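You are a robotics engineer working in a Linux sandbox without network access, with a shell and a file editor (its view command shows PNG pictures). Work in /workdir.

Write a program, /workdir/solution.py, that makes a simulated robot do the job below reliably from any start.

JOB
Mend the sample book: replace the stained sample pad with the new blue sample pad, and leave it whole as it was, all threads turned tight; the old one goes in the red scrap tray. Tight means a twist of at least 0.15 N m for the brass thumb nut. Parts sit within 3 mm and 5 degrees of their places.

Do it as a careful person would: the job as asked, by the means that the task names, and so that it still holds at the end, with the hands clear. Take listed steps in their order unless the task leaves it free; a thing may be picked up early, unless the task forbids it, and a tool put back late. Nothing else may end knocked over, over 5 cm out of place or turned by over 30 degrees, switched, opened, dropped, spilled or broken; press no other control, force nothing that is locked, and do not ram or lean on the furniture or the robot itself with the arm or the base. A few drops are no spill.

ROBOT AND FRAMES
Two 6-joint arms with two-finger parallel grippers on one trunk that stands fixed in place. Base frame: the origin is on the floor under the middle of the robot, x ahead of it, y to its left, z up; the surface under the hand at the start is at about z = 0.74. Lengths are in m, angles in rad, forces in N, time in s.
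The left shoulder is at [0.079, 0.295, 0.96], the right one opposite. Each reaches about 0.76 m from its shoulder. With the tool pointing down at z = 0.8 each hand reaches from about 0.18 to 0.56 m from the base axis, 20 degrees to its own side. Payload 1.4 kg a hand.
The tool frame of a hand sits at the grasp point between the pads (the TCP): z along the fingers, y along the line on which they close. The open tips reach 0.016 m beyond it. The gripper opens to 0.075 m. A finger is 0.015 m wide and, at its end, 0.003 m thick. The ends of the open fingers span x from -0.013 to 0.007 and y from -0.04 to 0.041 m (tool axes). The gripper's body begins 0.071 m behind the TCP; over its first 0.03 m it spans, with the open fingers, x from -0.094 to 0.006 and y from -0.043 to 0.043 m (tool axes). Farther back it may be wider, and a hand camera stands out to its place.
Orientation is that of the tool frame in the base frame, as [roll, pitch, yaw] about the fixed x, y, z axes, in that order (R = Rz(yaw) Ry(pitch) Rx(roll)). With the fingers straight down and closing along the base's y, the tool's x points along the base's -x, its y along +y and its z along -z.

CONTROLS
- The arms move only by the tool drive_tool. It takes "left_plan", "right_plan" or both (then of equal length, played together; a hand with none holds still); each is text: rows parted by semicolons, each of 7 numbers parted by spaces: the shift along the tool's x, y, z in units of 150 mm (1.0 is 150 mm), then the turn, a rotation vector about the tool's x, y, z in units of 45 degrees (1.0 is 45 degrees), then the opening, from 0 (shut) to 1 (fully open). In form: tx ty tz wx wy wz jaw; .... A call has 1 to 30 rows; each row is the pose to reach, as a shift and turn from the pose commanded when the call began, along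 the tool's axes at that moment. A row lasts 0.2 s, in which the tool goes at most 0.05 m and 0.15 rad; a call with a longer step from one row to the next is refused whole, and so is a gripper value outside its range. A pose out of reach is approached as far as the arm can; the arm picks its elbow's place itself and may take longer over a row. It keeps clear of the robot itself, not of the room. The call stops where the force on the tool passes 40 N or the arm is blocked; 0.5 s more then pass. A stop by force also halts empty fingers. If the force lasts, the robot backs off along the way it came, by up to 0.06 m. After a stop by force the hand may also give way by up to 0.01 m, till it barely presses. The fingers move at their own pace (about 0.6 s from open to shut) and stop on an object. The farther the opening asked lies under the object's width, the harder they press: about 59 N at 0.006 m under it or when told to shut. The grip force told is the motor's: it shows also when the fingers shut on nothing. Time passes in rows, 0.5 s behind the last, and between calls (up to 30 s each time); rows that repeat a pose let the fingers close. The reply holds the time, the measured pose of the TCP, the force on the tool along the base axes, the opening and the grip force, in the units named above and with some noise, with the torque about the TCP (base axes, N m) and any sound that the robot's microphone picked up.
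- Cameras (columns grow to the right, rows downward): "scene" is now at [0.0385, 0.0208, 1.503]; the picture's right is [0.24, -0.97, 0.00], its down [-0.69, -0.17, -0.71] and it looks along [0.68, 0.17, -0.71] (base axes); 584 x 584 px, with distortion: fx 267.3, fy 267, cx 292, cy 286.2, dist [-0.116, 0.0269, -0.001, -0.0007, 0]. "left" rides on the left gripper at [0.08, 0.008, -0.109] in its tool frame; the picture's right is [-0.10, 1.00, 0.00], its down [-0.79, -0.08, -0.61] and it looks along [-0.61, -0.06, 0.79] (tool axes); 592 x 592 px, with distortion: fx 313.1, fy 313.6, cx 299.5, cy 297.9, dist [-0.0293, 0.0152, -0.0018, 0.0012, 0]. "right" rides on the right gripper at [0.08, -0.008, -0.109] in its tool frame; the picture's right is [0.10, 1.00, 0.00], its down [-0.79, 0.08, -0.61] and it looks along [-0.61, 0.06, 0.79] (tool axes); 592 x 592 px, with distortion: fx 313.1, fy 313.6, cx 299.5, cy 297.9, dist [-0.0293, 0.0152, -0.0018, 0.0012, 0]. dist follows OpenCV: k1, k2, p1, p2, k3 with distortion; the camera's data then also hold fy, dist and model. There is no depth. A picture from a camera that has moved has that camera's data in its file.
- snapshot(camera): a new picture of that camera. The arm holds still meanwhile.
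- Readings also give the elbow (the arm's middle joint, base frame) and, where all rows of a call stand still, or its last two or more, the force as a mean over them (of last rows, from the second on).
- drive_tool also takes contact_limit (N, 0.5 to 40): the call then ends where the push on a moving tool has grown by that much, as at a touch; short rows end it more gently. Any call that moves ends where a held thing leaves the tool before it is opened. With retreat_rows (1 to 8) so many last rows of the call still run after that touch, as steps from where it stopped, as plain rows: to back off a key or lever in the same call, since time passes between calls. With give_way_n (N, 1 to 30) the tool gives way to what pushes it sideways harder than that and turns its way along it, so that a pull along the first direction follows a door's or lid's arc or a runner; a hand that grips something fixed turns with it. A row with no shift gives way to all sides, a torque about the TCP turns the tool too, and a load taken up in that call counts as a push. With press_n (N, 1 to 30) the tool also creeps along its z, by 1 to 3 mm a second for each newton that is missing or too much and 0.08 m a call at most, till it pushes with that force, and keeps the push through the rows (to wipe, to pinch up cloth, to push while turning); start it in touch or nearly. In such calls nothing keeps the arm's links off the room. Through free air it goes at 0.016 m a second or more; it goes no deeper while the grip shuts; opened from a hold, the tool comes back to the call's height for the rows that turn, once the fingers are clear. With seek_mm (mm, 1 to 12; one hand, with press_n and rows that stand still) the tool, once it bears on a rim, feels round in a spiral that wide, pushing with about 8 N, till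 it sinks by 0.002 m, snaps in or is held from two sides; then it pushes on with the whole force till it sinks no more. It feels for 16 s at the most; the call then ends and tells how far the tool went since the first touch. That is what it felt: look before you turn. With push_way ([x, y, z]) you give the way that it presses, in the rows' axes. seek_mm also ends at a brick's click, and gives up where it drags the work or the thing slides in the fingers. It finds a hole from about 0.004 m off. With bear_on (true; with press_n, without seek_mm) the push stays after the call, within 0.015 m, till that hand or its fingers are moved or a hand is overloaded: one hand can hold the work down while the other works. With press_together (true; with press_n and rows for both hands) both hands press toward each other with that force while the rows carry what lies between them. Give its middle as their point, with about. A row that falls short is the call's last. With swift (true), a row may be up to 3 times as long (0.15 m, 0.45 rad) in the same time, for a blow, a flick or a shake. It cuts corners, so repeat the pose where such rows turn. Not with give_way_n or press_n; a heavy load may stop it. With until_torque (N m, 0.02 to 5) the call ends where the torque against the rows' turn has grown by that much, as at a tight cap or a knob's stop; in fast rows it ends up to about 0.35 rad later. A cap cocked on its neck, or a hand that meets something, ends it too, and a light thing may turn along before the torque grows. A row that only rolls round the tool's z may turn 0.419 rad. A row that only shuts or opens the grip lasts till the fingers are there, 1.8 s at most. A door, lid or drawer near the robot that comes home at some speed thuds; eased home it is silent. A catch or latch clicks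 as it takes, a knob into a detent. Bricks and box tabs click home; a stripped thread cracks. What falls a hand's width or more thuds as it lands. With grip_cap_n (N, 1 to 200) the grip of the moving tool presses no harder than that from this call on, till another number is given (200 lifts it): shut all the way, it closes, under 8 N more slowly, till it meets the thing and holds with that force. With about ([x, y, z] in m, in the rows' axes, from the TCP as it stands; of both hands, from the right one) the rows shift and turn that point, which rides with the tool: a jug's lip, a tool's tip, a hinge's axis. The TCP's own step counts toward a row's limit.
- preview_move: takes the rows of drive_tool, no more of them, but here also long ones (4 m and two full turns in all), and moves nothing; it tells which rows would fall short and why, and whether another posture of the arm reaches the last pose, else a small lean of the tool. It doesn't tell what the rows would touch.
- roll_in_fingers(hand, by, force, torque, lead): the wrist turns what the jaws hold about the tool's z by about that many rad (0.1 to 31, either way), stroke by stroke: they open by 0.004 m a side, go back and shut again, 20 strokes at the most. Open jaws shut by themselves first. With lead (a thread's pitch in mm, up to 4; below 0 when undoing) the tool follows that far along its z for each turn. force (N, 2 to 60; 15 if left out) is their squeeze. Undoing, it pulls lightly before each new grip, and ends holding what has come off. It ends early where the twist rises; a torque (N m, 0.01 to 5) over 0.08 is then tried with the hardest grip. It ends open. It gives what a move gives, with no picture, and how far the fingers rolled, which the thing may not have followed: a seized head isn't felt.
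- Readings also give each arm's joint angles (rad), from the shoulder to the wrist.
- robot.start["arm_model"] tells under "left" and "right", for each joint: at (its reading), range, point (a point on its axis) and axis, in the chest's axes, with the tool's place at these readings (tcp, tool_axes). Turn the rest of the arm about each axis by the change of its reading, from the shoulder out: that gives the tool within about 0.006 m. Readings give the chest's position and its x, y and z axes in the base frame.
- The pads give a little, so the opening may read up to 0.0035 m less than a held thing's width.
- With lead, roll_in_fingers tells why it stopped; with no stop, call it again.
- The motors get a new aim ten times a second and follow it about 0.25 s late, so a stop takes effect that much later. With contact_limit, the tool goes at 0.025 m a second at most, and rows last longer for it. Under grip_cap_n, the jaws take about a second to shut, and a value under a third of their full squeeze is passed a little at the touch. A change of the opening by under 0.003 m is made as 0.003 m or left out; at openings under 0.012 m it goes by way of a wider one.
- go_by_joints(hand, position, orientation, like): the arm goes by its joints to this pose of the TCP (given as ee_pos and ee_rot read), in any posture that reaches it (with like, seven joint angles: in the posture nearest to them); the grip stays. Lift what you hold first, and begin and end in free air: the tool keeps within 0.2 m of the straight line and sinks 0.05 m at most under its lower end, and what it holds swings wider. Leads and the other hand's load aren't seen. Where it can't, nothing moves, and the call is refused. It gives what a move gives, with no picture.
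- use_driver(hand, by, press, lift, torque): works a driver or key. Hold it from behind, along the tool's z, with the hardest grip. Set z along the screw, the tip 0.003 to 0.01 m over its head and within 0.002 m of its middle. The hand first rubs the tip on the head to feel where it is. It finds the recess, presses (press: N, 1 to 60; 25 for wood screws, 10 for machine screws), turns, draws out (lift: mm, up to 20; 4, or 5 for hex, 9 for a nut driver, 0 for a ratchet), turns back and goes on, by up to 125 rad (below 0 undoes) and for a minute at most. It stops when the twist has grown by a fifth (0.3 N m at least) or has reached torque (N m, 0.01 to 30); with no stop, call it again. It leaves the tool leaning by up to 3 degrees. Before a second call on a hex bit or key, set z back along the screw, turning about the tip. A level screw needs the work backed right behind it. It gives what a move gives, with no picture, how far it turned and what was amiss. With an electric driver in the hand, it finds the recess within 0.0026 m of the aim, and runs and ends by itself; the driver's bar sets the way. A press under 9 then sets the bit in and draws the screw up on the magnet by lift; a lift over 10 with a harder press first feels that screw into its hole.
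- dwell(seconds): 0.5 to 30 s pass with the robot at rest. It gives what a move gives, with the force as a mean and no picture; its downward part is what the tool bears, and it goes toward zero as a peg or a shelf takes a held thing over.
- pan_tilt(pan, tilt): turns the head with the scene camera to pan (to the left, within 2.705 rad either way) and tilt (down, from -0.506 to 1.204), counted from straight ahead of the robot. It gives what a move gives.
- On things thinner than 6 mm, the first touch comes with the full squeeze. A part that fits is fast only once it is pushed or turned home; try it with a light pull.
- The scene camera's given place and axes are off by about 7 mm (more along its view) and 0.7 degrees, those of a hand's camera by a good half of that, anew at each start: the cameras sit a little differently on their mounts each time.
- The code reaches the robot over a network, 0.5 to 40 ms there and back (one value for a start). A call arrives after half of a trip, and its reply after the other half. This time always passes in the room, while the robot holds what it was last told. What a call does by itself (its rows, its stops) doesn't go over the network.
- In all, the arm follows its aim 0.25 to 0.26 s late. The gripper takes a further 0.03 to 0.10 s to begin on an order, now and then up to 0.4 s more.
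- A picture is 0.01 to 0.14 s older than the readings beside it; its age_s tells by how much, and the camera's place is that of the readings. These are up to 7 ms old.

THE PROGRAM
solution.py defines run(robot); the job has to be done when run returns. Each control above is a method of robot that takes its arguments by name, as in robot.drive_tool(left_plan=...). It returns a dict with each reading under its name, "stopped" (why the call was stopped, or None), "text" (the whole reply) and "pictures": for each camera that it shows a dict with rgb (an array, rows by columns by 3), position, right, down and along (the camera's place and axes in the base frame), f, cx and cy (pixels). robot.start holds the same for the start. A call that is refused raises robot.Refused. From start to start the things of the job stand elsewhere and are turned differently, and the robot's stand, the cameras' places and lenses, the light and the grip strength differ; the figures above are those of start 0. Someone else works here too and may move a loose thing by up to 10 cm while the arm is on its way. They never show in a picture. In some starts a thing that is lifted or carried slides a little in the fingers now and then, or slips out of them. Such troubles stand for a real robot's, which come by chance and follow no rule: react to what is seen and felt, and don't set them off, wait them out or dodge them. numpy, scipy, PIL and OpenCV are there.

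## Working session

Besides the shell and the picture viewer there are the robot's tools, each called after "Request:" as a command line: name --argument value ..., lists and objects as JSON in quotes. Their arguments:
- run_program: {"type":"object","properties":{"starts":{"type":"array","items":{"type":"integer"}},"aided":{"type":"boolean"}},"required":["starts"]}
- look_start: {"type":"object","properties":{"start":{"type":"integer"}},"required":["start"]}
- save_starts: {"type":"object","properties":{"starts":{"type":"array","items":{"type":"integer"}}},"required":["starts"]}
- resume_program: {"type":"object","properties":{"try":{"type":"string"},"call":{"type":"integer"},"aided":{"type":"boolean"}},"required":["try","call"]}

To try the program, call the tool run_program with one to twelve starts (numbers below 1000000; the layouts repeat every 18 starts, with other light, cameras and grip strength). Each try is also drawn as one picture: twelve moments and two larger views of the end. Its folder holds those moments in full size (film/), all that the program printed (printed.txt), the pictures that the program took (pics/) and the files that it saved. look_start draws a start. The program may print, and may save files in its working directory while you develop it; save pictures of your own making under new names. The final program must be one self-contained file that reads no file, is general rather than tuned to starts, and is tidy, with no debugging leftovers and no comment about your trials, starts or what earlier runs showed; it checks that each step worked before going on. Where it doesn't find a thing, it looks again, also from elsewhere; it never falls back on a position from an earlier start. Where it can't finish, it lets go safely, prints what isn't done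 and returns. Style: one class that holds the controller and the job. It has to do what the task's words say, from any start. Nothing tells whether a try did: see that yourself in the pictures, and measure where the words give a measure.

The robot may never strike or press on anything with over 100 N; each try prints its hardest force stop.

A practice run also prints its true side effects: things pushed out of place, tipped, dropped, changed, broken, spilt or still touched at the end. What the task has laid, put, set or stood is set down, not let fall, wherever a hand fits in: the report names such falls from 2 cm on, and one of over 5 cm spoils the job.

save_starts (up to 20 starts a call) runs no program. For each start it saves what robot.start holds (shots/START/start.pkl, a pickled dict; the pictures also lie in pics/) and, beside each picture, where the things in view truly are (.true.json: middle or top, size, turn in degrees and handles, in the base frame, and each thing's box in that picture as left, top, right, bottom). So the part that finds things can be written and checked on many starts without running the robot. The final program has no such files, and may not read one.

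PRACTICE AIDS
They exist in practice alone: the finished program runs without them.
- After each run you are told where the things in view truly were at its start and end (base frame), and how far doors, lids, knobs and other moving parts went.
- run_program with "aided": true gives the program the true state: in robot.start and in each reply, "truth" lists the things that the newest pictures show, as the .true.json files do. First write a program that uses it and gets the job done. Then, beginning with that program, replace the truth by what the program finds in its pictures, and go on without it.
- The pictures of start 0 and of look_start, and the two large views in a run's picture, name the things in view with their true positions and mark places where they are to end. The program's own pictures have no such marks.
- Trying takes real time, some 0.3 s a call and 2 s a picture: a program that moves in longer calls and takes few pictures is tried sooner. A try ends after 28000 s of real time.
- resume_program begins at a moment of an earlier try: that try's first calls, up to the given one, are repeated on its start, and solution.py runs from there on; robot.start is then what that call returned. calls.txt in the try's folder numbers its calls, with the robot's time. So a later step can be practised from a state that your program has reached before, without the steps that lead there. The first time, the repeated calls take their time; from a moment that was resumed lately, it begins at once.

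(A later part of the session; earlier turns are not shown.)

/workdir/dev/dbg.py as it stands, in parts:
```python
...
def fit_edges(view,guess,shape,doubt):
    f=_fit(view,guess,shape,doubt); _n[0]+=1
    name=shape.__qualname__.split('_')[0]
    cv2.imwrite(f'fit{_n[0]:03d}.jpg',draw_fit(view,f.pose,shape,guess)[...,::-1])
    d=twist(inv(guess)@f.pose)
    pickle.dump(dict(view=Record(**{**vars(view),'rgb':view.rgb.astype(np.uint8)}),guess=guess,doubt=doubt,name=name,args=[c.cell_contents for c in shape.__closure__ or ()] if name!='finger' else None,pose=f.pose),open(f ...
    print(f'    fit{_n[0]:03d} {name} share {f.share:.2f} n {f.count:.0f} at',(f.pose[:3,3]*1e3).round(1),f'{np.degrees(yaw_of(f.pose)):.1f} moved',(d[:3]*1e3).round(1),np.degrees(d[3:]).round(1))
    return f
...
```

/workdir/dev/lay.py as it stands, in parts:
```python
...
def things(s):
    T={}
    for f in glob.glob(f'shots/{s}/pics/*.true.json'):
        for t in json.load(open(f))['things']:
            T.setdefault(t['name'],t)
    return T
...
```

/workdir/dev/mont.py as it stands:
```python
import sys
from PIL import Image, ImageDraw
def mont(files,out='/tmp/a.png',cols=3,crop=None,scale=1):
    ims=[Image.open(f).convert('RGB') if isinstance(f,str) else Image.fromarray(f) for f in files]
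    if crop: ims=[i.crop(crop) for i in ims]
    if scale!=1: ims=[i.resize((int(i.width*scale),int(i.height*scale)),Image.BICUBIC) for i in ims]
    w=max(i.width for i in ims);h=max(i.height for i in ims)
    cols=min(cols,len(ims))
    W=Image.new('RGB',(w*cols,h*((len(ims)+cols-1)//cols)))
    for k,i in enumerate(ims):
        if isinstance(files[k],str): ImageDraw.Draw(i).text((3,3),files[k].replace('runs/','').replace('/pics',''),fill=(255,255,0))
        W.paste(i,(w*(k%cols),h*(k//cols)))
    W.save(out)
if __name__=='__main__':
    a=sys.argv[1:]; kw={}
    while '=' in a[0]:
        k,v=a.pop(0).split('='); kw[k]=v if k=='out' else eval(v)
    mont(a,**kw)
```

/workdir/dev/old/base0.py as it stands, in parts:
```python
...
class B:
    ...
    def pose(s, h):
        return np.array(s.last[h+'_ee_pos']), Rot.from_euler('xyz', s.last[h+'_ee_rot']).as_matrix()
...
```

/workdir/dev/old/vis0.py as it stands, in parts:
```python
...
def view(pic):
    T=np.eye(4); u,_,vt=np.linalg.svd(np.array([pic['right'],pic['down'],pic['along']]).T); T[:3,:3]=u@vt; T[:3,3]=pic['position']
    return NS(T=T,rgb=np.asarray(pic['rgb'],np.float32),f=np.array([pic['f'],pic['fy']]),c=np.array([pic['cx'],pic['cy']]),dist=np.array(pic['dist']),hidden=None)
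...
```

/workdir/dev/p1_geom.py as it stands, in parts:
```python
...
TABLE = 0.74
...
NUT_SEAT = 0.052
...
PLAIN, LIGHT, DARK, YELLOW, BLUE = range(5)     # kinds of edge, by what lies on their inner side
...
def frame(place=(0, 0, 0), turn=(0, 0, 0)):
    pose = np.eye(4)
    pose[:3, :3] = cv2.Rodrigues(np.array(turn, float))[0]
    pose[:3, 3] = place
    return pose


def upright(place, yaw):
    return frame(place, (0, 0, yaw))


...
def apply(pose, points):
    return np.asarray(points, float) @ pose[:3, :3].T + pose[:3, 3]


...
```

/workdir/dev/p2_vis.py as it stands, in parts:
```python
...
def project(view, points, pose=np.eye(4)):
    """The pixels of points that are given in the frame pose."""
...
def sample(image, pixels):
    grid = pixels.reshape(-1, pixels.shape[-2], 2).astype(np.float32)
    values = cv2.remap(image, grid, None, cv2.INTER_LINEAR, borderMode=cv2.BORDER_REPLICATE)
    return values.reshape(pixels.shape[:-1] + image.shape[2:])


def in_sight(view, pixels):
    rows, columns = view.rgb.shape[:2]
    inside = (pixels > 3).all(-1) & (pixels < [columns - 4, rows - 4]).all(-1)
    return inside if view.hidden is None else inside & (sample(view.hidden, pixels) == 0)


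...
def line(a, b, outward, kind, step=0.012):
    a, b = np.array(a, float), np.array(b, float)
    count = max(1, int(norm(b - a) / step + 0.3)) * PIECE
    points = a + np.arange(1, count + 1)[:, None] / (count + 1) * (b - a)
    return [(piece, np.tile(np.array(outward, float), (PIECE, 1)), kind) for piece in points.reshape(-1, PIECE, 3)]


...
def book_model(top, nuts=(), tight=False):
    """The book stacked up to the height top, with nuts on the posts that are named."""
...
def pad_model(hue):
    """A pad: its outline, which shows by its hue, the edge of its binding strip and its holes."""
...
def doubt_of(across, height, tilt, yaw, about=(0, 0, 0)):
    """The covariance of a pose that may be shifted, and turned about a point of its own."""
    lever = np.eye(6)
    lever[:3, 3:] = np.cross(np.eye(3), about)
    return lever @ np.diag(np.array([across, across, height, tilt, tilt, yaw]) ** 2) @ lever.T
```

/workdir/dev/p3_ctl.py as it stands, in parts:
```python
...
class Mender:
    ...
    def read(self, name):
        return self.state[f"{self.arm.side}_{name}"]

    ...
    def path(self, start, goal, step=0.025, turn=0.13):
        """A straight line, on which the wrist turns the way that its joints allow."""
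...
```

Request:
run_program --starts '[28,29,30,31,32,33,34,35]' --aided true

```text
start 28: the program ran to its end; ended at 45 s after 42 calls; force stops 0; side effects: none; picture: runs/021_start28/film.png
truly, at the start (base frame, m): sample book middle [0.421, 0.186, 0.77], turned -100.0 degrees; red sample pad middle [0.421, 0.186, 0.754], turned -100.0 degrees; green sample pad middle [0.421, 0.186, 0.766], turned -100.0 degrees; blue sample pad middle [0.588, 0.508, 0.758], turned -109.0 degrees; front cover middle [0.421, 0.186, 0.788], turned -100.0 degrees; brass thumb nut middle [0.446, 0.233, 0.799], turned -100.0 degrees; brass thumb nut middle [0.428, 0.134, 0.799], turned -100.0 degrees; stained sample pad middle [0.421, 0.186, 0.778], turned -100.0 degrees; scrap tray top [0.481, -0.068, 0.744], turned -100.0 degrees; red scrap tray middle [0.481, -0.068, 0.755], turned -100.0 degrees
truly, at the end (base frame, m): sample book middle [0.421, 0.186, 0.77], turned -100.0 degrees; red sample pad middle [0.421, 0.186, 0.754], turned -100.0 degrees; green sample pad middle [0.421, 0.186, 0.766], turned -100.0 degrees; blue sample pad middle [0.588, 0.508, 0.758], turned -109.0 degrees; front cover middle [0.421, 0.186, 0.788], turned -100.0 degrees; brass thumb nut middle [0.446, 0.233, 0.799], turned -100.0 degrees; brass thumb nut middle [0.428, 0.134, 0.799], turned -100.0 degrees; stained sample pad middle [0.421, 0.186, 0.778], turned -100.0 degrees; scrap tray top [0.481, -0.068, 0.744], turned -100.0 degrees; red scrap tray middle [0.481, -0.068, 0.755], turned -100.0 degrees; spare pad board middle [0.569, 0.511, 0.746], turned -92.0 degrees

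start 29: the program ran to its end; ended at 44 s after 42 calls; force stops 0; side effects: none; picture: runs/021_start29/film.png
truly, at the start (base frame, m): sample book middle [0.524, 0.238, 0.77], turned -43.0 degrees; red sample pad middle [0.524, 0.238, 0.754], turned -43.0 degrees; green sample pad middle [0.524, 0.238, 0.766], turned -43.0 degrees; blue sample pad middle [0.523, 0.393, 0.758], turned -29.0 degrees; front cover middle [0.524, 0.238, 0.788], turned -43.0 degrees; brass thumb nut middle [0.498, 0.284, 0.799], turned -43.0 degrees; brass thumb nut middle [0.571, 0.216, 0.799], turned -43.0 degrees; stained sample pad middle [0.524, 0.238, 0.778], turned -43.0 degrees; scrap tray top [0.484, -0.058, 0.744], turned -84.0 degrees; red scrap tray middle [0.484, -0.058, 0.755], turned -84.0 degrees; spare pad board middle [0.512, 0.429, 0.746], turned -89.0 degrees
truly, at the end (base frame, m): sample book middle [0.524, 0.238, 0.77], turned -43.0 degrees; red sample pad middle [0.524, 0.238, 0.754], turned -43.0 degrees; green sample pad middle [0.524, 0.238, 0.766], turned -43.0 degrees; blue sample pad middle [0.523, 0.393, 0.758], turned -29.0 degrees; front cover middle [0.524, 0.238, 0.788], turned -43.0 degrees; brass thumb nut middle [0.498, 0.284, 0.799], turned -43.0 degrees; brass thumb nut middle [0.571, 0.216, 0.799], turned -43.0 degrees; stained sample pad middle [0.524, 0.238, 0.778], turned -43.0 degrees; scrap tray top [0.484, -0.058, 0.744], turned -84.0 degrees; red scrap tray middle [0.484, -0.058, 0.755], turned -84.0 degrees; spare pad board middle [0.512, 0.429, 0.746], turned -89.0 degrees

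start 30: the program ran to its end; ended at 45 s after 42 calls; force stops 0; side effects: none; picture: runs/021_start30/film.png
truly, at the start (base frame, m): sample book middle [0.505, 0.163, 0.77], turned -74.0 degrees; red sample pad middle [0.505, 0.163, 0.754], turned -74.0 degrees; green sample pad middle [0.505, 0.163, 0.766], turned -74.0 degrees; blue sample pad middle [0.599, 0.358, 0.758], turned -93.0 degrees; front cover middle [0.505, 0.163, 0.788], turned -74.0 degrees; brass thumb nut middle [0.506, 0.216, 0.799], turned -74.0 degrees; brass thumb nut middle [0.535, 0.12, 0.799], turned -74.0 degrees; stained sample pad middle [0.505, 0.163, 0.778], turned -74.0 degrees; scrap tray top [0.556, -0.128, 0.744], turned -93.0 degrees; spare pad board middle [0.547, 0.38, 0.746], turned -82.0 degrees; red scrap tray middle [0.556, -0.128, 0.755], turned -93.0 degrees
truly, at the end (base frame, m): sample book middle [0.505, 0.163, 0.77], turned -74.0 degrees; red sample pad middle [0.505, 0.163, 0.754], turned -74.0 degrees; green sample pad middle [0.505, 0.163, 0.766], turned -74.0 degrees; blue sample pad middle [0.599, 0.358, 0.758], turned -93.0 degrees; front cover middle [0.505, 0.163, 0.788], turned -74.0 degrees; brass thumb nut middle [0.506, 0.216, 0.799], turned -74.0 degrees; brass thumb nut middle [0.535, 0.12, 0.799], turned -74.0 degrees; stained sample pad middle [0.505, 0.163, 0.778], turned -74.0 degrees; scrap tray top [0.556, -0.128, 0.744], turned -93.0 degrees; red scrap tray middle [0.556, -0.128, 0.755], turned -93.0 degrees; spare pad board middle [0.547, 0.38, 0.746], turned -82.0 degrees

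start 31: the program ran to its end; ended at 46 s after 42 calls; force stops 0; side effects: none; picture: runs/021_start31/film.png
truly, at the start (base frame, m): sample book middle [0.522, 0.099, 0.77], turned -124.0 degrees; red sample pad middle [0.522, 0.099, 0.754], turned -124.0 degrees; green sample pad middle [0.522, 0.099, 0.766], turned -124.0 degrees; blue sample pad middle [0.645, 0.417, 0.758], turned -173.0 degrees; front cover middle [0.522, 0.099, 0.788], turned -124.0 degrees; brass thumb nut middle [0.563, 0.132, 0.799], turned -124.0 degrees; brass thumb nut middle [0.507, 0.049, 0.799], turned -124.0 degrees; stained sample pad middle [0.522, 0.099, 0.778], turned -124.0 degrees; scrap tray top [0.609, -0.151, 0.744], turned -65.0 degrees; spare pad board middle [0.59, 0.375, 0.746], turned -96.0 degrees; red scrap tray middle [0.609, -0.151, 0.755], turned -65.0 degrees
truly, at the end (base frame, m): sample book middle [0.522, 0.099, 0.77], turned -124.0 degrees; red sample pad middle [0.522, 0.099, 0.754], turned -124.0 degrees; green sample pad middle [0.522, 0.099, 0.766], turned -124.0 degrees; blue sample pad middle [0.645, 0.417, 0.758], turned -173.0 degrees; front cover middle [0.522, 0.099, 0.788], turned -124.0 degrees; brass thumb nut middle [0.563, 0.132, 0.799], turned -124.0 degrees; brass thumb nut middle [0.507, 0.049, 0.799], turned -124.0 degrees; stained sample pad middle [0.522, 0.099, 0.778], turned -124.0 degrees; scrap tray top [0.609, -0.151, 0.744], turned -65.0 degrees; red scrap tray middle [0.609, -0.151, 0.755], turned -65.0 degrees; spare pad board middle [0.59, 0.375, 0.746], turned -96.0 degrees

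start 32: the program ran to its end; ended at 45 s after 42 calls; force stops 0; side effects: none; picture: runs/021_start32/film.png
truly, at the start (base frame, m): sample book middle [0.533, 0.109, 0.77], turned -67.0 degrees; red sample pad middle [0.533, 0.109, 0.754], turned -67.0 degrees; green sample pad middle [0.533, 0.109, 0.766], turned -67.0 degrees; blue sample pad middle [0.639, 0.277, 0.758], turned -135.0 degrees; front cover middle [0.533, 0.109, 0.788], turned -67.0 degrees; brass thumb nut middle [0.528, 0.161, 0.799], turned -67.0 degrees; brass thumb nut middle [0.567, 0.069, 0.799], turned -67.0 degrees; stained sample pad middle [0.533, 0.109, 0.778], turned -67.0 degrees; scrap tray top [0.602, -0.127, 0.744], turned -84.0 degrees; red scrap tray middle [0.602, -0.127, 0.755], turned -84.0 degrees
truly, at the end (base frame, m): sample book middle [0.533, 0.109, 0.77], turned -67.0 degrees; red sample pad middle [0.533, 0.109, 0.754], turned -67.0 degrees; green sample pad middle [0.533, 0.109, 0.766], turned -67.0 degrees; blue sample pad middle [0.639, 0.277, 0.758], turned -135.0 degrees; front cover middle [0.533, 0.109, 0.788], turned -67.0 degrees; brass thumb nut middle [0.528, 0.161, 0.799], turned -67.0 degrees; brass thumb nut middle [0.567, 0.069, 0.799], turned -67.0 degrees; stained sample pad middle [0.533, 0.109, 0.778], turned -67.0 degrees; scrap tray top [0.602, -0.127, 0.744], turned -84.0 degrees; red scrap tray middle [0.602, -0.127, 0.755], turned -84.0 degrees; spare pad board middle [0.61, 0.372, 0.746], turned -79.0 degrees

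start 33: the program ran to its end; ended at 45 s after 42 calls; force stops 0; side effects: none; picture: runs/021_start33/film.png
truly, at the start (base frame, m): sample book middle [0.47, 0.135, 0.77], turned -36.0 degrees; red sample pad middle [0.47, 0.135, 0.754], turned -36.0 degrees; green sample pad middle [0.47, 0.135, 0.766], turned -36.0 degrees; blue sample pad middle [0.561, 0.314, 0.758], turned 143.0 degrees; front cover middle [0.47, 0.135, 0.788], turned -36.0 degrees; brass thumb nut middle [0.44, 0.178, 0.799], turned -36.0 degrees; brass thumb nut middle [0.52, 0.118, 0.799], turned -36.0 degrees; stained sample pad middle [0.47, 0.135, 0.778], turned -36.0 degrees; scrap tray top [0.506, -0.126, 0.744], turned -64.0 degrees; red scrap tray middle [0.506, -0.126, 0.755], turned -64.0 degrees; spare pad board middle [0.542, 0.362, 0.746], turned -67.0 degrees
truly, at the end (base frame, m): sample book middle [0.47, 0.135, 0.77], turned -36.0 degrees; red sample pad middle [0.47, 0.135, 0.754], turned -36.0 degrees; green sample pad middle [0.47, 0.135, 0.766], turned -36.0 degrees; blue sample pad middle [0.561, 0.314, 0.758], turned 143.0 degrees; front cover middle [0.47, 0.135, 0.788], turned -36.0 degrees; brass thumb nut middle [0.44, 0.178, 0.799], turned -36.0 degrees; brass thumb nut middle [0.52, 0.118, 0.799], turned -36.0 degrees; stained sample pad middle [0.47, 0.135, 0.778], turned -36.0 degrees; scrap tray top [0.506, -0.126, 0.744], turned -64.0 degrees; red scrap tray middle [0.506, -0.126, 0.755], turned -64.0 degrees; spare pad board middle [0.542, 0.362, 0.746], turned -67.0 degrees

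start 34: the program ran to its end; ended at 45 s after 42 calls; force stops 0; side effects: none; picture: runs/021_start34/film.png
truly, at the start (base frame, m): sample book middle [0.511, 0.114, 0.77], turned -79.0 degrees; red sample pad middle [0.511, 0.114, 0.754], turned -79.0 degrees; green sample pad middle [0.511, 0.114, 0.766], turned -79.0 degrees; blue sample pad middle [0.67, 0.317, 0.758], turned 41.0 degrees; front cover middle [0.511, 0.114, 0.788], turned -79.0 degrees; brass thumb nut middle [0.517, 0.166, 0.799], turned -79.0 degrees; brass thumb nut middle [0.536, 0.068, 0.799], turned -79.0 degrees; stained sample pad middle [0.511, 0.114, 0.778], turned -79.0 degrees; scrap tray top [0.612, -0.145, 0.744], turned -72.0 degrees; red scrap tray middle [0.612, -0.145, 0.755], turned -72.0 degrees
truly, at the end (base frame, m): sample book middle [0.511, 0.114, 0.77], turned -79.0 degrees; red sample pad middle [0.511, 0.114, 0.754], turned -79.0 degrees; green sample pad middle [0.511, 0.114, 0.766], turned -79.0 degrees; blue sample pad middle [0.67, 0.317, 0.758], turned 41.0 degrees; front cover middle [0.511, 0.114, 0.788], turned -79.0 degrees; brass thumb nut middle [0.517, 0.166, 0.799], turned -79.0 degrees; brass thumb nut middle [0.536, 0.068, 0.799], turned -79.0 degrees; stained sample pad middle [0.511, 0.114, 0.778], turned -79.0 degrees; scrap tray top [0.612, -0.145, 0.744], turned -72.0 degrees; red scrap tray middle [0.612, -0.145, 0.755], turned -72.0 degrees; spare pad board middle [0.635, 0.351, 0.746], turned -96.0 degrees

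start 35: the program ran to its end; ended at 44 s after 42 calls; force stops 0; side effects: none; picture: runs/021_start35/film.png
truly, at the start (base frame, m): sample book middle [0.452, 0.178, 0.77], turned -92.0 degrees; red sample pad middle [0.452, 0.178, 0.754], turned -92.0 degrees; green sample pad middle [0.452, 0.178, 0.766], turned -92.0 degrees; blue sample pad middle [0.502, 0.372, 0.758], turned 69.0 degrees; front cover middle [0.452, 0.178, 0.788], turned -92.0 degrees; brass thumb nut middle [0.469, 0.227, 0.799], turned -92.0 degrees; brass thumb nut middle [0.466, 0.127, 0.799], turned -92.0 degrees; stained sample pad middle [0.452, 0.178, 0.778], turned -92.0 degrees; scrap tray top [0.499, -0.16, 0.744], turned -68.0 degrees; red scrap tray middle [0.499, -0.16, 0.755], turned -68.0 degrees; spare pad board middle [0.482, 0.385, 0.746], turned -110.0 degrees
truly, at the end (base frame, m): sample book middle [0.452, 0.178, 0.77], turned -92.0 degrees; red sample pad middle [0.452, 0.178, 0.754], turned -92.0 degrees; green sample pad middle [0.452, 0.178, 0.766], turned -92.0 degrees; blue sample pad middle [0.502, 0.372, 0.758], turned 69.0 degrees; front cover middle [0.452, 0.178, 0.788], turned -92.0 degrees; brass thumb nut middle [0.469, 0.227, 0.799], turned -92.0 degrees; brass thumb nut middle [0.466, 0.127, 0.799], turned -92.0 degrees; stained sample pad middle [0.452, 0.178, 0.778], turned -92.0 degrees; scrap tray top [0.499, -0.16, 0.744], turned -68.0 degrees; spare pad board middle [0.482, 0.385, 0.746], turned -110.0 degrees; red scrap tray middle [0.499, -0.16, 0.755], turned -68.0 degrees
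```

```bash
cd /workdir; grep -h "calib\|!!" runs/02[01]_start*/log.txt; python3 dev/mont.py cols=6 scale=.42 'crop=(0,0,592,420)' runs/02[01]_start*/v_look3.png runs/019_start0/v_look3.png runs/02[01]_start*/v_blue.png
```

```text
calib 6 [ 0.04 -0.75  1.41  0.98  0.94 -1.94] [-0.0008 -0.005   0.0028  0.007 ] 17.282723670099298
calib 6 [-0.01 -1.34  2.28  0.47  0.88 -0.07] [-0.0011 -0.0058  0.0022  0.0003] 26.711221057257216
calib 6 [ 0.08 -0.99  1.6   1.23  2.27  0.92] [-0.0005 -0.0064  0.0053 -0.0004] 20.59626980848982
calib 6 [ 0.05 -1.51  2.42  0.43  0.45 -2.71] [-0.0014 -0.0082  0.0026  0.0006] 19.955334667854213
calib 6 [ 0.09 -1.23  1.5  -1.69  0.86 -0.16] [0.0003 0.004  0.002  0.011 ] 19.314248147386728
calib 6 [-0.08 -0.84  0.68 -3.02 -0.83  3.78] [-0.0006  0.0137 -0.0061 -0.0092] 16.582506845143236
calib 6 [ 0.2  -0.9   0.71 -2.36  2.15  0.47] [-0.0009  0.0112  0.0043  0.0009] 15.26458206245963
calib 6 [-0.08 -0.81  1.65  1.75  0.19 -3.63] [-0.0016 -0.0107  0.0019 -0.0085] 24.243381866410253
calib 6 [-0.03 -1.11  1.61 -1.59 -0.55 -1.45] [-0.0008  0.0037 -0.0019 -0.0066] 15.891794745481217
calib 6 [ 0.02 -1.09  1.17 -1.3   0.27  1.12] [ 0.0001  0.0029 -0.0001 -0.0007] 16.966812833341493
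calib 6 [ 0.25 -0.98  0.8  -2.96  2.51 -1.63] [-0.0002  0.0126  0.0077  0.0056] 21.34040369792686
calib 6 [-0.03 -1.03  1.57 -0.25 -0.25  0.41] [ 0.0001 -0.0024 -0.0014  0.0103] 22.29637467329512
calib 6 [-0.06 -1.24  2.   -1.28  0.21  4.42] [-0.0007  0.0012 -0.0023 -0.0041] 18.343469201311645
calib 6 [-0.07 -0.45  1.37  2.82  0.5  -1.02] [-0.0008 -0.0128  0.0015  0.0035] 18.30829004614519
calib 6 [ 0.07 -0.73  0.31 -4.58  0.01 -2.03] [-0.      0.0209 -0.0013 -0.0144] 20.856357694665554
calib 6 [-0.11 -0.95  1.68  1.96 -0.39  0.6 ] [-0.0013 -0.0108 -0.0009  0.0064] 16.872098566019005
calib 6 [-0.12 -1.13  1.96  1.78 -0.36  0.85] [-0.0005 -0.0142 -0.0013 -0.0061] 20.05462080954202
```

View /tmp/a.png

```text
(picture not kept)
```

```bash
cd /workdir; cut -c1-200 runs/021_start29/log.txt | tail -22; python3 - <<'E'
import numpy as np
np.set_printoptions(precision=3,suppress=True,linewidth=200)
a=np.loadtxt('runs/021_start29/lag.txt'); print(a[:,:13])
E
python3 dev/mont.py cols=5 scale=.45 runs/021_start29/v_*.png
```

```text
    fit006 book share 0.81 n 58 at [521.1 235.2 732.7] -42.5 moved [-0.2 -4.  -7.3] [-4.1  0.7  0.6]
    fit007 book share 0.83 n 67 at [518.4 236.3 733.9] -41.7 moved [-2.9 -5.1 -6.1] [-3.8  1.   1.4]
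    fit008 book share 0.83 n 67 at [519.3 239.3 737.8] -40.7 moved [-4.3 -2.2 -2.2] [-4.   0.7  2.3]
calib 6 [ 0.25 -0.98  0.8  -2.96  2.51 -1.63] [-0.0002  0.0126  0.0077  0.0056] 21.34040369792686
False (array([0.7001, 0.2146, 1.3337, 1.4933, 1.5708, 0.0001]), np.float64(0.07525740192369534))
    fit009 finger share 0.96 n 41 at [ 0.  0. -0.] 0.1 moved [ 0.  0. -0.] [0.1 0.  0.1]
True (array([ 0.7001, -0.1192,  1.717 ,  1.0938,  1.5708,  0.    ]), np.float64(0.13443273483170343))
    fit010 finger share 0.95 n 40 at [ 0.   0.  -0.1] 0.1 moved [ 0.   0.  -0.1] [0.  0.  0.1]
True (array([ 0.2001, -0.1192,  1.717 ,  1.0938,  1.5708,  0.    ]), np.float64(0.13443273483170343))
    fit011 finger share 0.92 n 39 at [ 0.   0.1 -0.1] 0.1 moved [ 0.   0.1 -0.1] [0.1 0.  0.1]
False (array([0.2001, 0.2146, 1.3337, 1.4933, 1.5708, 0.0001]), np.float64(0.0752574019236954))
    fit012 finger share 0.91 n 38 at [ 0.   0.  -0.1] 0.1 moved [ 0.   0.  -0.1] [0.1 0.1 0.1]
False (array([-0.2499,  0.2146,  1.3337,  1.4933,  1.5708,  0.0001]), np.float64(0.0752574019236954))
    fit013 finger share 0.91 n 38 at [ 0.   0.  -0.1] 0.1 moved [ 0.   0.  -0.1] [0.1 0.1 0.1]
True (array([-0.2499, -0.1192,  1.717 ,  1.0938,  1.5708,  0.    ]), np.float64(0.13443273483170343))
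    fit014 finger share 0.94 n 40 at [-0.  -0.   0.1] 0.0 moved [-0.  -0.   0.1] [0.  0.1 0. ]
r t40 [ 352.3 -240.  1038.6] e [-1.5  0.7 -1.4] -0.4 Fz -0.7 Tz -0.02 o 0.0749 0.1   
r t42 [ 288.  -106.  1040.3] e [-1.3  1.   0.3] -0.2 Fz -1.9 Tz -0.03 o 0.0749 0.1   
joints t44 [ 361.1 -302.   942.1] e [ 1.3 -1.7  2.1] -0.2 Fz 0.5 Tz -0.08 o 0.0749 0.1   
[-0.0013 -0.0017 -0.0021  0.0056 -0.007   0.0036]
after t44 [ 361.  -301.8  942.1] e [ 1.2 -1.5  2.1] -0.2 Fz 0.7 Tz -0.03 o 0.0749 0.1   
[-0.0012 -0.0015 -0.0021  0.0056 -0.007   0.0036]
[[ 2.     0.1    0.049  1.855  1.238 -1.571 -0.     0.106  0.039  1.867  1.234 -1.572  0.004]
 [ 4.     0.223  0.904  1.031  1.207  1.571 -1.309  0.225  0.891  1.043  1.208  1.573 -1.302]
 [ 6.     0.11   0.688  1.279  0.907  1.342 -0.691  0.111  0.695  1.28   0.909  1.347 -0.693]
 [ 8.     0.132  1.063  0.732  1.346  1.571  0.     0.131  1.048  0.755  1.337  1.569 -0.002]
 [10.     0.132  0.575  1.676  0.39   1.571  0.     0.13   0.585  1.67   0.395  1.566 -0.002]
 [12.     0.154  0.688  1.279  0.907  1.799  0.691  0.153  0.68   1.287  0.901  1.799  0.693]
 [14.     0.041  0.904  1.031  1.207  1.571  1.309  0.044  0.897  1.039  1.206  1.58   1.31 ]
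 [16.     0.696  0.232  1.318  1.546  1.527  0.029  0.698  0.233  1.336  1.531  1.529  0.038]
 [19.     0.696 -0.102  1.702  1.147  1.527  0.029  0.696 -0.097  1.698  1.148  1.52   0.034]
 [22.     0.196 -0.102  1.702  1.147  1.527  0.029  0.194 -0.113  1.706  1.152  1.535  0.026]
 [25.     0.196  0.232  1.318  1.546  1.527  0.029  0.196  0.218  1.341  1.53   1.532  0.029]
 [28.    -0.254  0.232  1.318  1.546  1.527  0.029  0.197  0.22   1.339  1.53   1.532  0.029]
 [31.    -0.254 -0.102  1.702  1.147  1.527  0.029  0.196 -0.111  1.727  1.129  1.528  0.026]
 [34.    -0.203  0.874  1.069  1.054  1.527  0.029  0.244  0.867  1.089  1.029  1.53   0.029]
 [36.    -0.104  0.066  1.84   1.29   1.527  0.029  0.336  0.065  1.857  1.266  1.526  0.021]
 [37.    -0.2   -0.119  1.717  1.094 -1.571 -0.    -0.202 -0.113  1.713  1.105 -1.571 -0.01 ]
 [39.    -0.7    0.214  1.334  1.493 -1.571 -0.    -0.705  0.211  1.337  1.491 -1.572 -0.008]
 [42.     0.     0.284  1.659  1.199 -1.571 -0.     0.002  0.281  1.653  1.2   -1.576 -0.002]]
```

View /tmp/a.png

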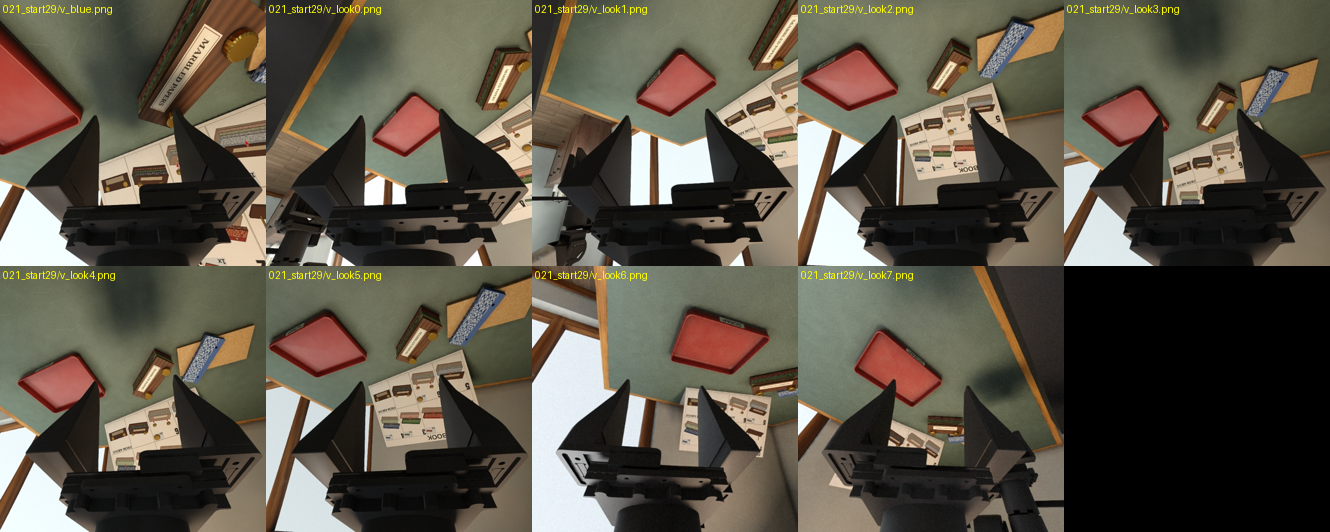

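```bash
cd /workdir; sed -n 27,29p runs/021_start29/calls.txt | cut -c1-300; cat > dev/p2b_find.py <<'E'
# ---------------------------------------------------------------- finding things by their colours

def grid_at(z):
    x, y = np.meshgrid(*(np.arange(low, high, CELL) for low, high in AREA), indexing="ij")
    return np.stack([x, y, np.full_like(x, z)], -1)


def top_view(view, z):
    """The picture laid on the level z: its tints, counted from the table's, and where they were seen."""
    grid = grid_at(z)
    pixels = project(view, grid)
    seen = in_sight(view, pixels) & (apply(inv(view.pose), grid)[..., 2] > 0.05)
    red, green, blue = np.moveaxis(np.log(sample(cv2.GaussianBlur(view.rgb, (0, 0), 1), pixels) + 6), -1, 0)
    tints = np.stack([red - green, blue - green, green], -1)
    table = tints[seen & (tints[..., 0] < 0.2) & (grid[..., 0] < 0.7)]
    middle = np.array([-0.07, -0.17, 4.5])
    for width in (0.2, 0.15, 0.1, 0.1):
        near = table[norm(table[:, :2] - middle[:2], axis=1) < width]
        middle = np.median(near, 0) if len(near) > 100 else middle
    return (tints - middle).astype(np.float32), seen


E
cat > dev/lib.py <<'E'
import sys,pickle,glob,json,os,re; sys.path.insert(0,'/workdir/dev')
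exec(''.join(open(f'/workdir/dev/{f}.py').read() for f in('p1_geom','p2_vis','p2b_find')))
from mont import mont
np.set_printoptions(precision=3,suppress=True,linewidth=200)
def load(fn):
    d=pickle.load(open(fn,'rb'))
    if 'view' in d: d['view'].rgb=d['view'].rgb.astype(np.float32)
    return d
def ortho(view,pose,hx,hy,res=.0002,z=0):
    x,y=np.meshgrid(np.arange(-hx,hx,res),np.arange(hy,-hy,-res))
    return sample(view.rgb,project(view,np.stack([x,y,0*x+z],-1),pose)).clip(0,255).astype(np.uint8)
def truths(run):
    T={}
    for f in glob.glob(run+'/v_*.pkl'):
        for t in pickle.load(open(f,'rb'))['truth'] or []:
            if 'centre' in t: T[t['name']]=upright(t['centre'][:2]+[t['centre'][2]-t['size'][2]/2],np.radians(t['yaw']))
    return T
RUNS=sorted(glob.glob('/workdir/runs/019_*')+glob.glob('/workdir/runs/02[01]_*'))
E
sed -i 's/^PIECE = 8 .*/PIECE = 8                           # points in one piece of an edge\nAREA = ((0.15, 0.85), (-0.45, 0.8)) # the part of the room that is searched and mapped\nCELL = 0.0025/' dev/p1_geom.py
cat > /tmp/t.py <<'E'
exec(open('/workdir/dev/lib.py').read())
S={}
def add(n,v,pose,x0,x1,y0,y1,z):
    t,seen=top_view(v,pose[2,3]+z); t=cv2.GaussianBlur(t,(0,0),1)
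    p=apply(inv(pose),grid_at(0)); k=seen&(p[...,0]>x0)&(p[...,0]<x1)&(p[...,1]>y0)&(p[...,1]<y1)
    if k.sum()>8: S.setdefault(n,[]).append(np.median(t[k],0))
for run in RUNS:
    T=truths(run)
    for f in sorted(glob.glob(run+'/v_look[0-5].pkl'))+[run+'/v_blue.pkl']:
        d=load(f); v=d['view']
        b=fit_edges(v,d['book'],book_model(NUT_SEAT,(0,1),True),doubt_of(.008,.001,.003,.03))
        if b.share>.5:
            b=b.pose; add('cover',v,b,-.03,.03,.005,.024,NUT_SEAT); add('label',v,b,-.045,.045,-.02,-.004,NUT_SEAT); add('nut',v,b,.044,.056,.01,.022,.065)
        p=fit_edges(v,T['blue sample pad'],pad_model(BLUE),doubt_of(.012,.001,.003,.03)).pose
        add('marb',v,p,-.06,.06,-.022,.006,.012); add('strip',v,p,-.04,.04,.015,.024,.012)
        add('tray',v,T['red scrap tray'],-.08,.08,-.05,.05,.015); add('board',v,T['spare pad board'],-.08,.08,-.035,-.01,.012)
        add('table',v,frame((.33,.2,TABLE)),-.02,.02,-.02,.02,0);add('table',v,frame((.33,0,TABLE)),-.02,.02,-.02,.02,0);add('table',v,frame((.36,.4,TABLE)),-.02,.02,-.02,.02,0)
for n,a in S.items(): print(n,len(a),*np.percentile(a,[0,5,50,95,100],axis=0).T.round(2),sep='  ')
im=np.zeros((800,800,3),np.uint8)
for (n,a),c in zip(sorted(S.items()),[(230,170,90),(160,90,90),(255,255,255),(120,160,255),(255,255,0),(40,40,255),(0,255,0),(255,0,0)]):
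    for u,w,_ in a: cv2.circle(im,(int(280+u*300),int(330-w*300)),2,c,-1)
for k in np.arange(-1.5,2,.25):
    cv2.line(im,(int(280+k*300),0),(int(280+k*300),800),(70,70,70) if k else (140,140,140)); cv2.line(im,(0,int(330-k*300)),(800,int(330-k*300)),(70,70,70) if k else (140,140,140))
mont([im])
E
python3 /tmp/t.py
```

```text
27 29.2 s snapshot
28 30.0 s drive_tool
29 30.1 s snapshotTraceback (most recent call last):
  File "/tmp/t.py", line 16, in <module>
    add('tray',v,T['red scrap tray'],-.08,.08,-.05,.05,.015); add('board',v,T['spare pad board'],-.08,.08,-.035,-.01,.012)
                 ~^^^^^^^^^^^^^^^^^^
KeyError: 'red scrap tray'
```

View /tmp/a.png

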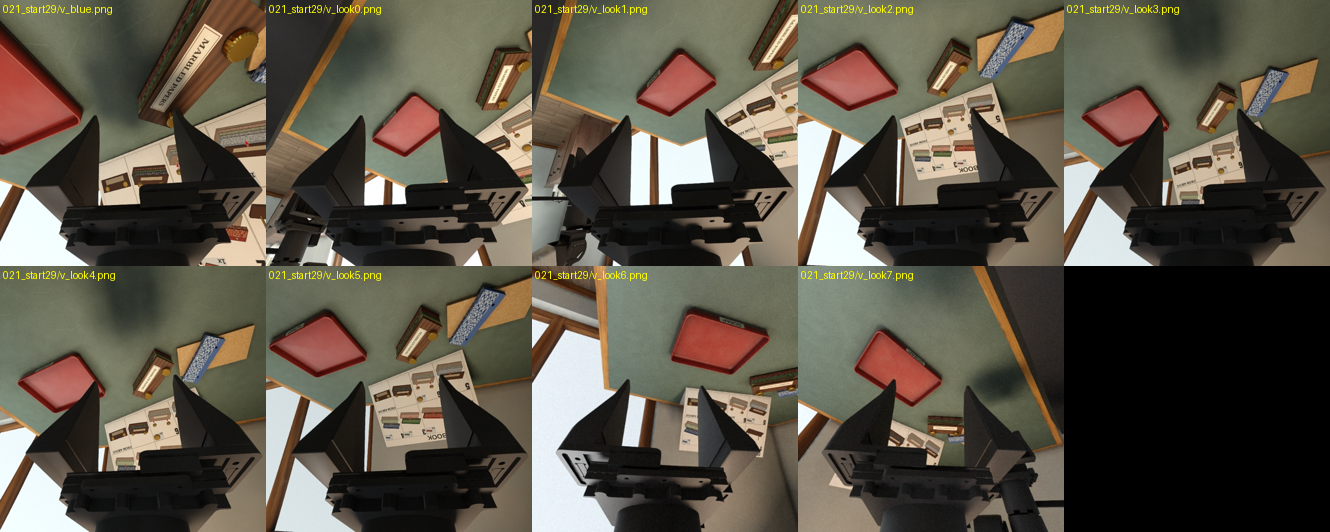

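```bash
cd /workdir; python3 - <<'E'
s=open('dev/lib.py').read()
a=s.index('def truths'); b=s.index('RUNS=')
s=s[:a]+'''BOARDS={2:(.616,.388,-82),3:(.639,.371,-80),4:(.634,.51,-92),13:(.59,.375,-96),14:(.61,.372,-79),16:(.635,.351,-96)}
def truths(run):
    from lay import things
    s=int(run.split('start')[-1])%18
    T={n:upright(t['centre'][:2]+[t['centre'][2]-t['size'][2]/2],np.radians(t['yaw'])) for n,t in things(s).items() if 'centre' in t}
    if s in BOARDS: T['spare pad board']=upright((*BOARDS[s][:2],TABLE),np.radians(BOARDS[s][2]))
    return T
'''+s[b:]
open('dev/lib.py','w').write(s)
E
rm /tmp/a.png; python3 /tmp/t.py
```

```text
cover  111  [0.05 0.31 0.4  0.51 0.56]  [-0.34 -0.29 -0.1   0.02  0.05]  [-0.59 -0.47 -0.26  0.04  0.73]
label  111  [-0.01  0.02  0.13  0.18  0.2 ]  [-0.11 -0.05  0.03  0.1   0.23]  [-0.05  0.43  0.59  0.78  0.91]
nut  88  [0.05 0.14 0.27 0.39 0.44]  [-0.95 -0.88 -0.58 -0.3  -0.02]  [-0.23 -0.14  0.24  0.71  0.88]
tray  83  [0.47 0.49 0.6  0.72 0.79]  [0.03 0.06 0.12 0.23 0.25]  [-0.4  -0.27 -0.12  0.1   0.26]
board  105  [-0.17  0.2   0.31  0.35  0.37]  [-0.37 -0.32 -0.25 -0.05  0.46]  [-0.65 -0.22  0.23  0.52  0.7 ]
table  186  [-0.08 -0.04  0.    0.03  0.11]  [-0.12 -0.04  0.01  0.06  0.11]  [-0.84 -0.38  0.01  0.16  0.26]
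marb  105  [-0.07 -0.03  0.01  0.04  0.08]  [0.15 0.19 0.26 0.35 0.42]  [-0.52 -0.35  0.19  0.38  0.5 ]
strip  99  [-0.34 -0.29 -0.15 -0.11  0.03]  [0.27 0.38 0.48 0.65 0.74]  [-1.1  -0.65 -0.11  0.11  0.21]
```

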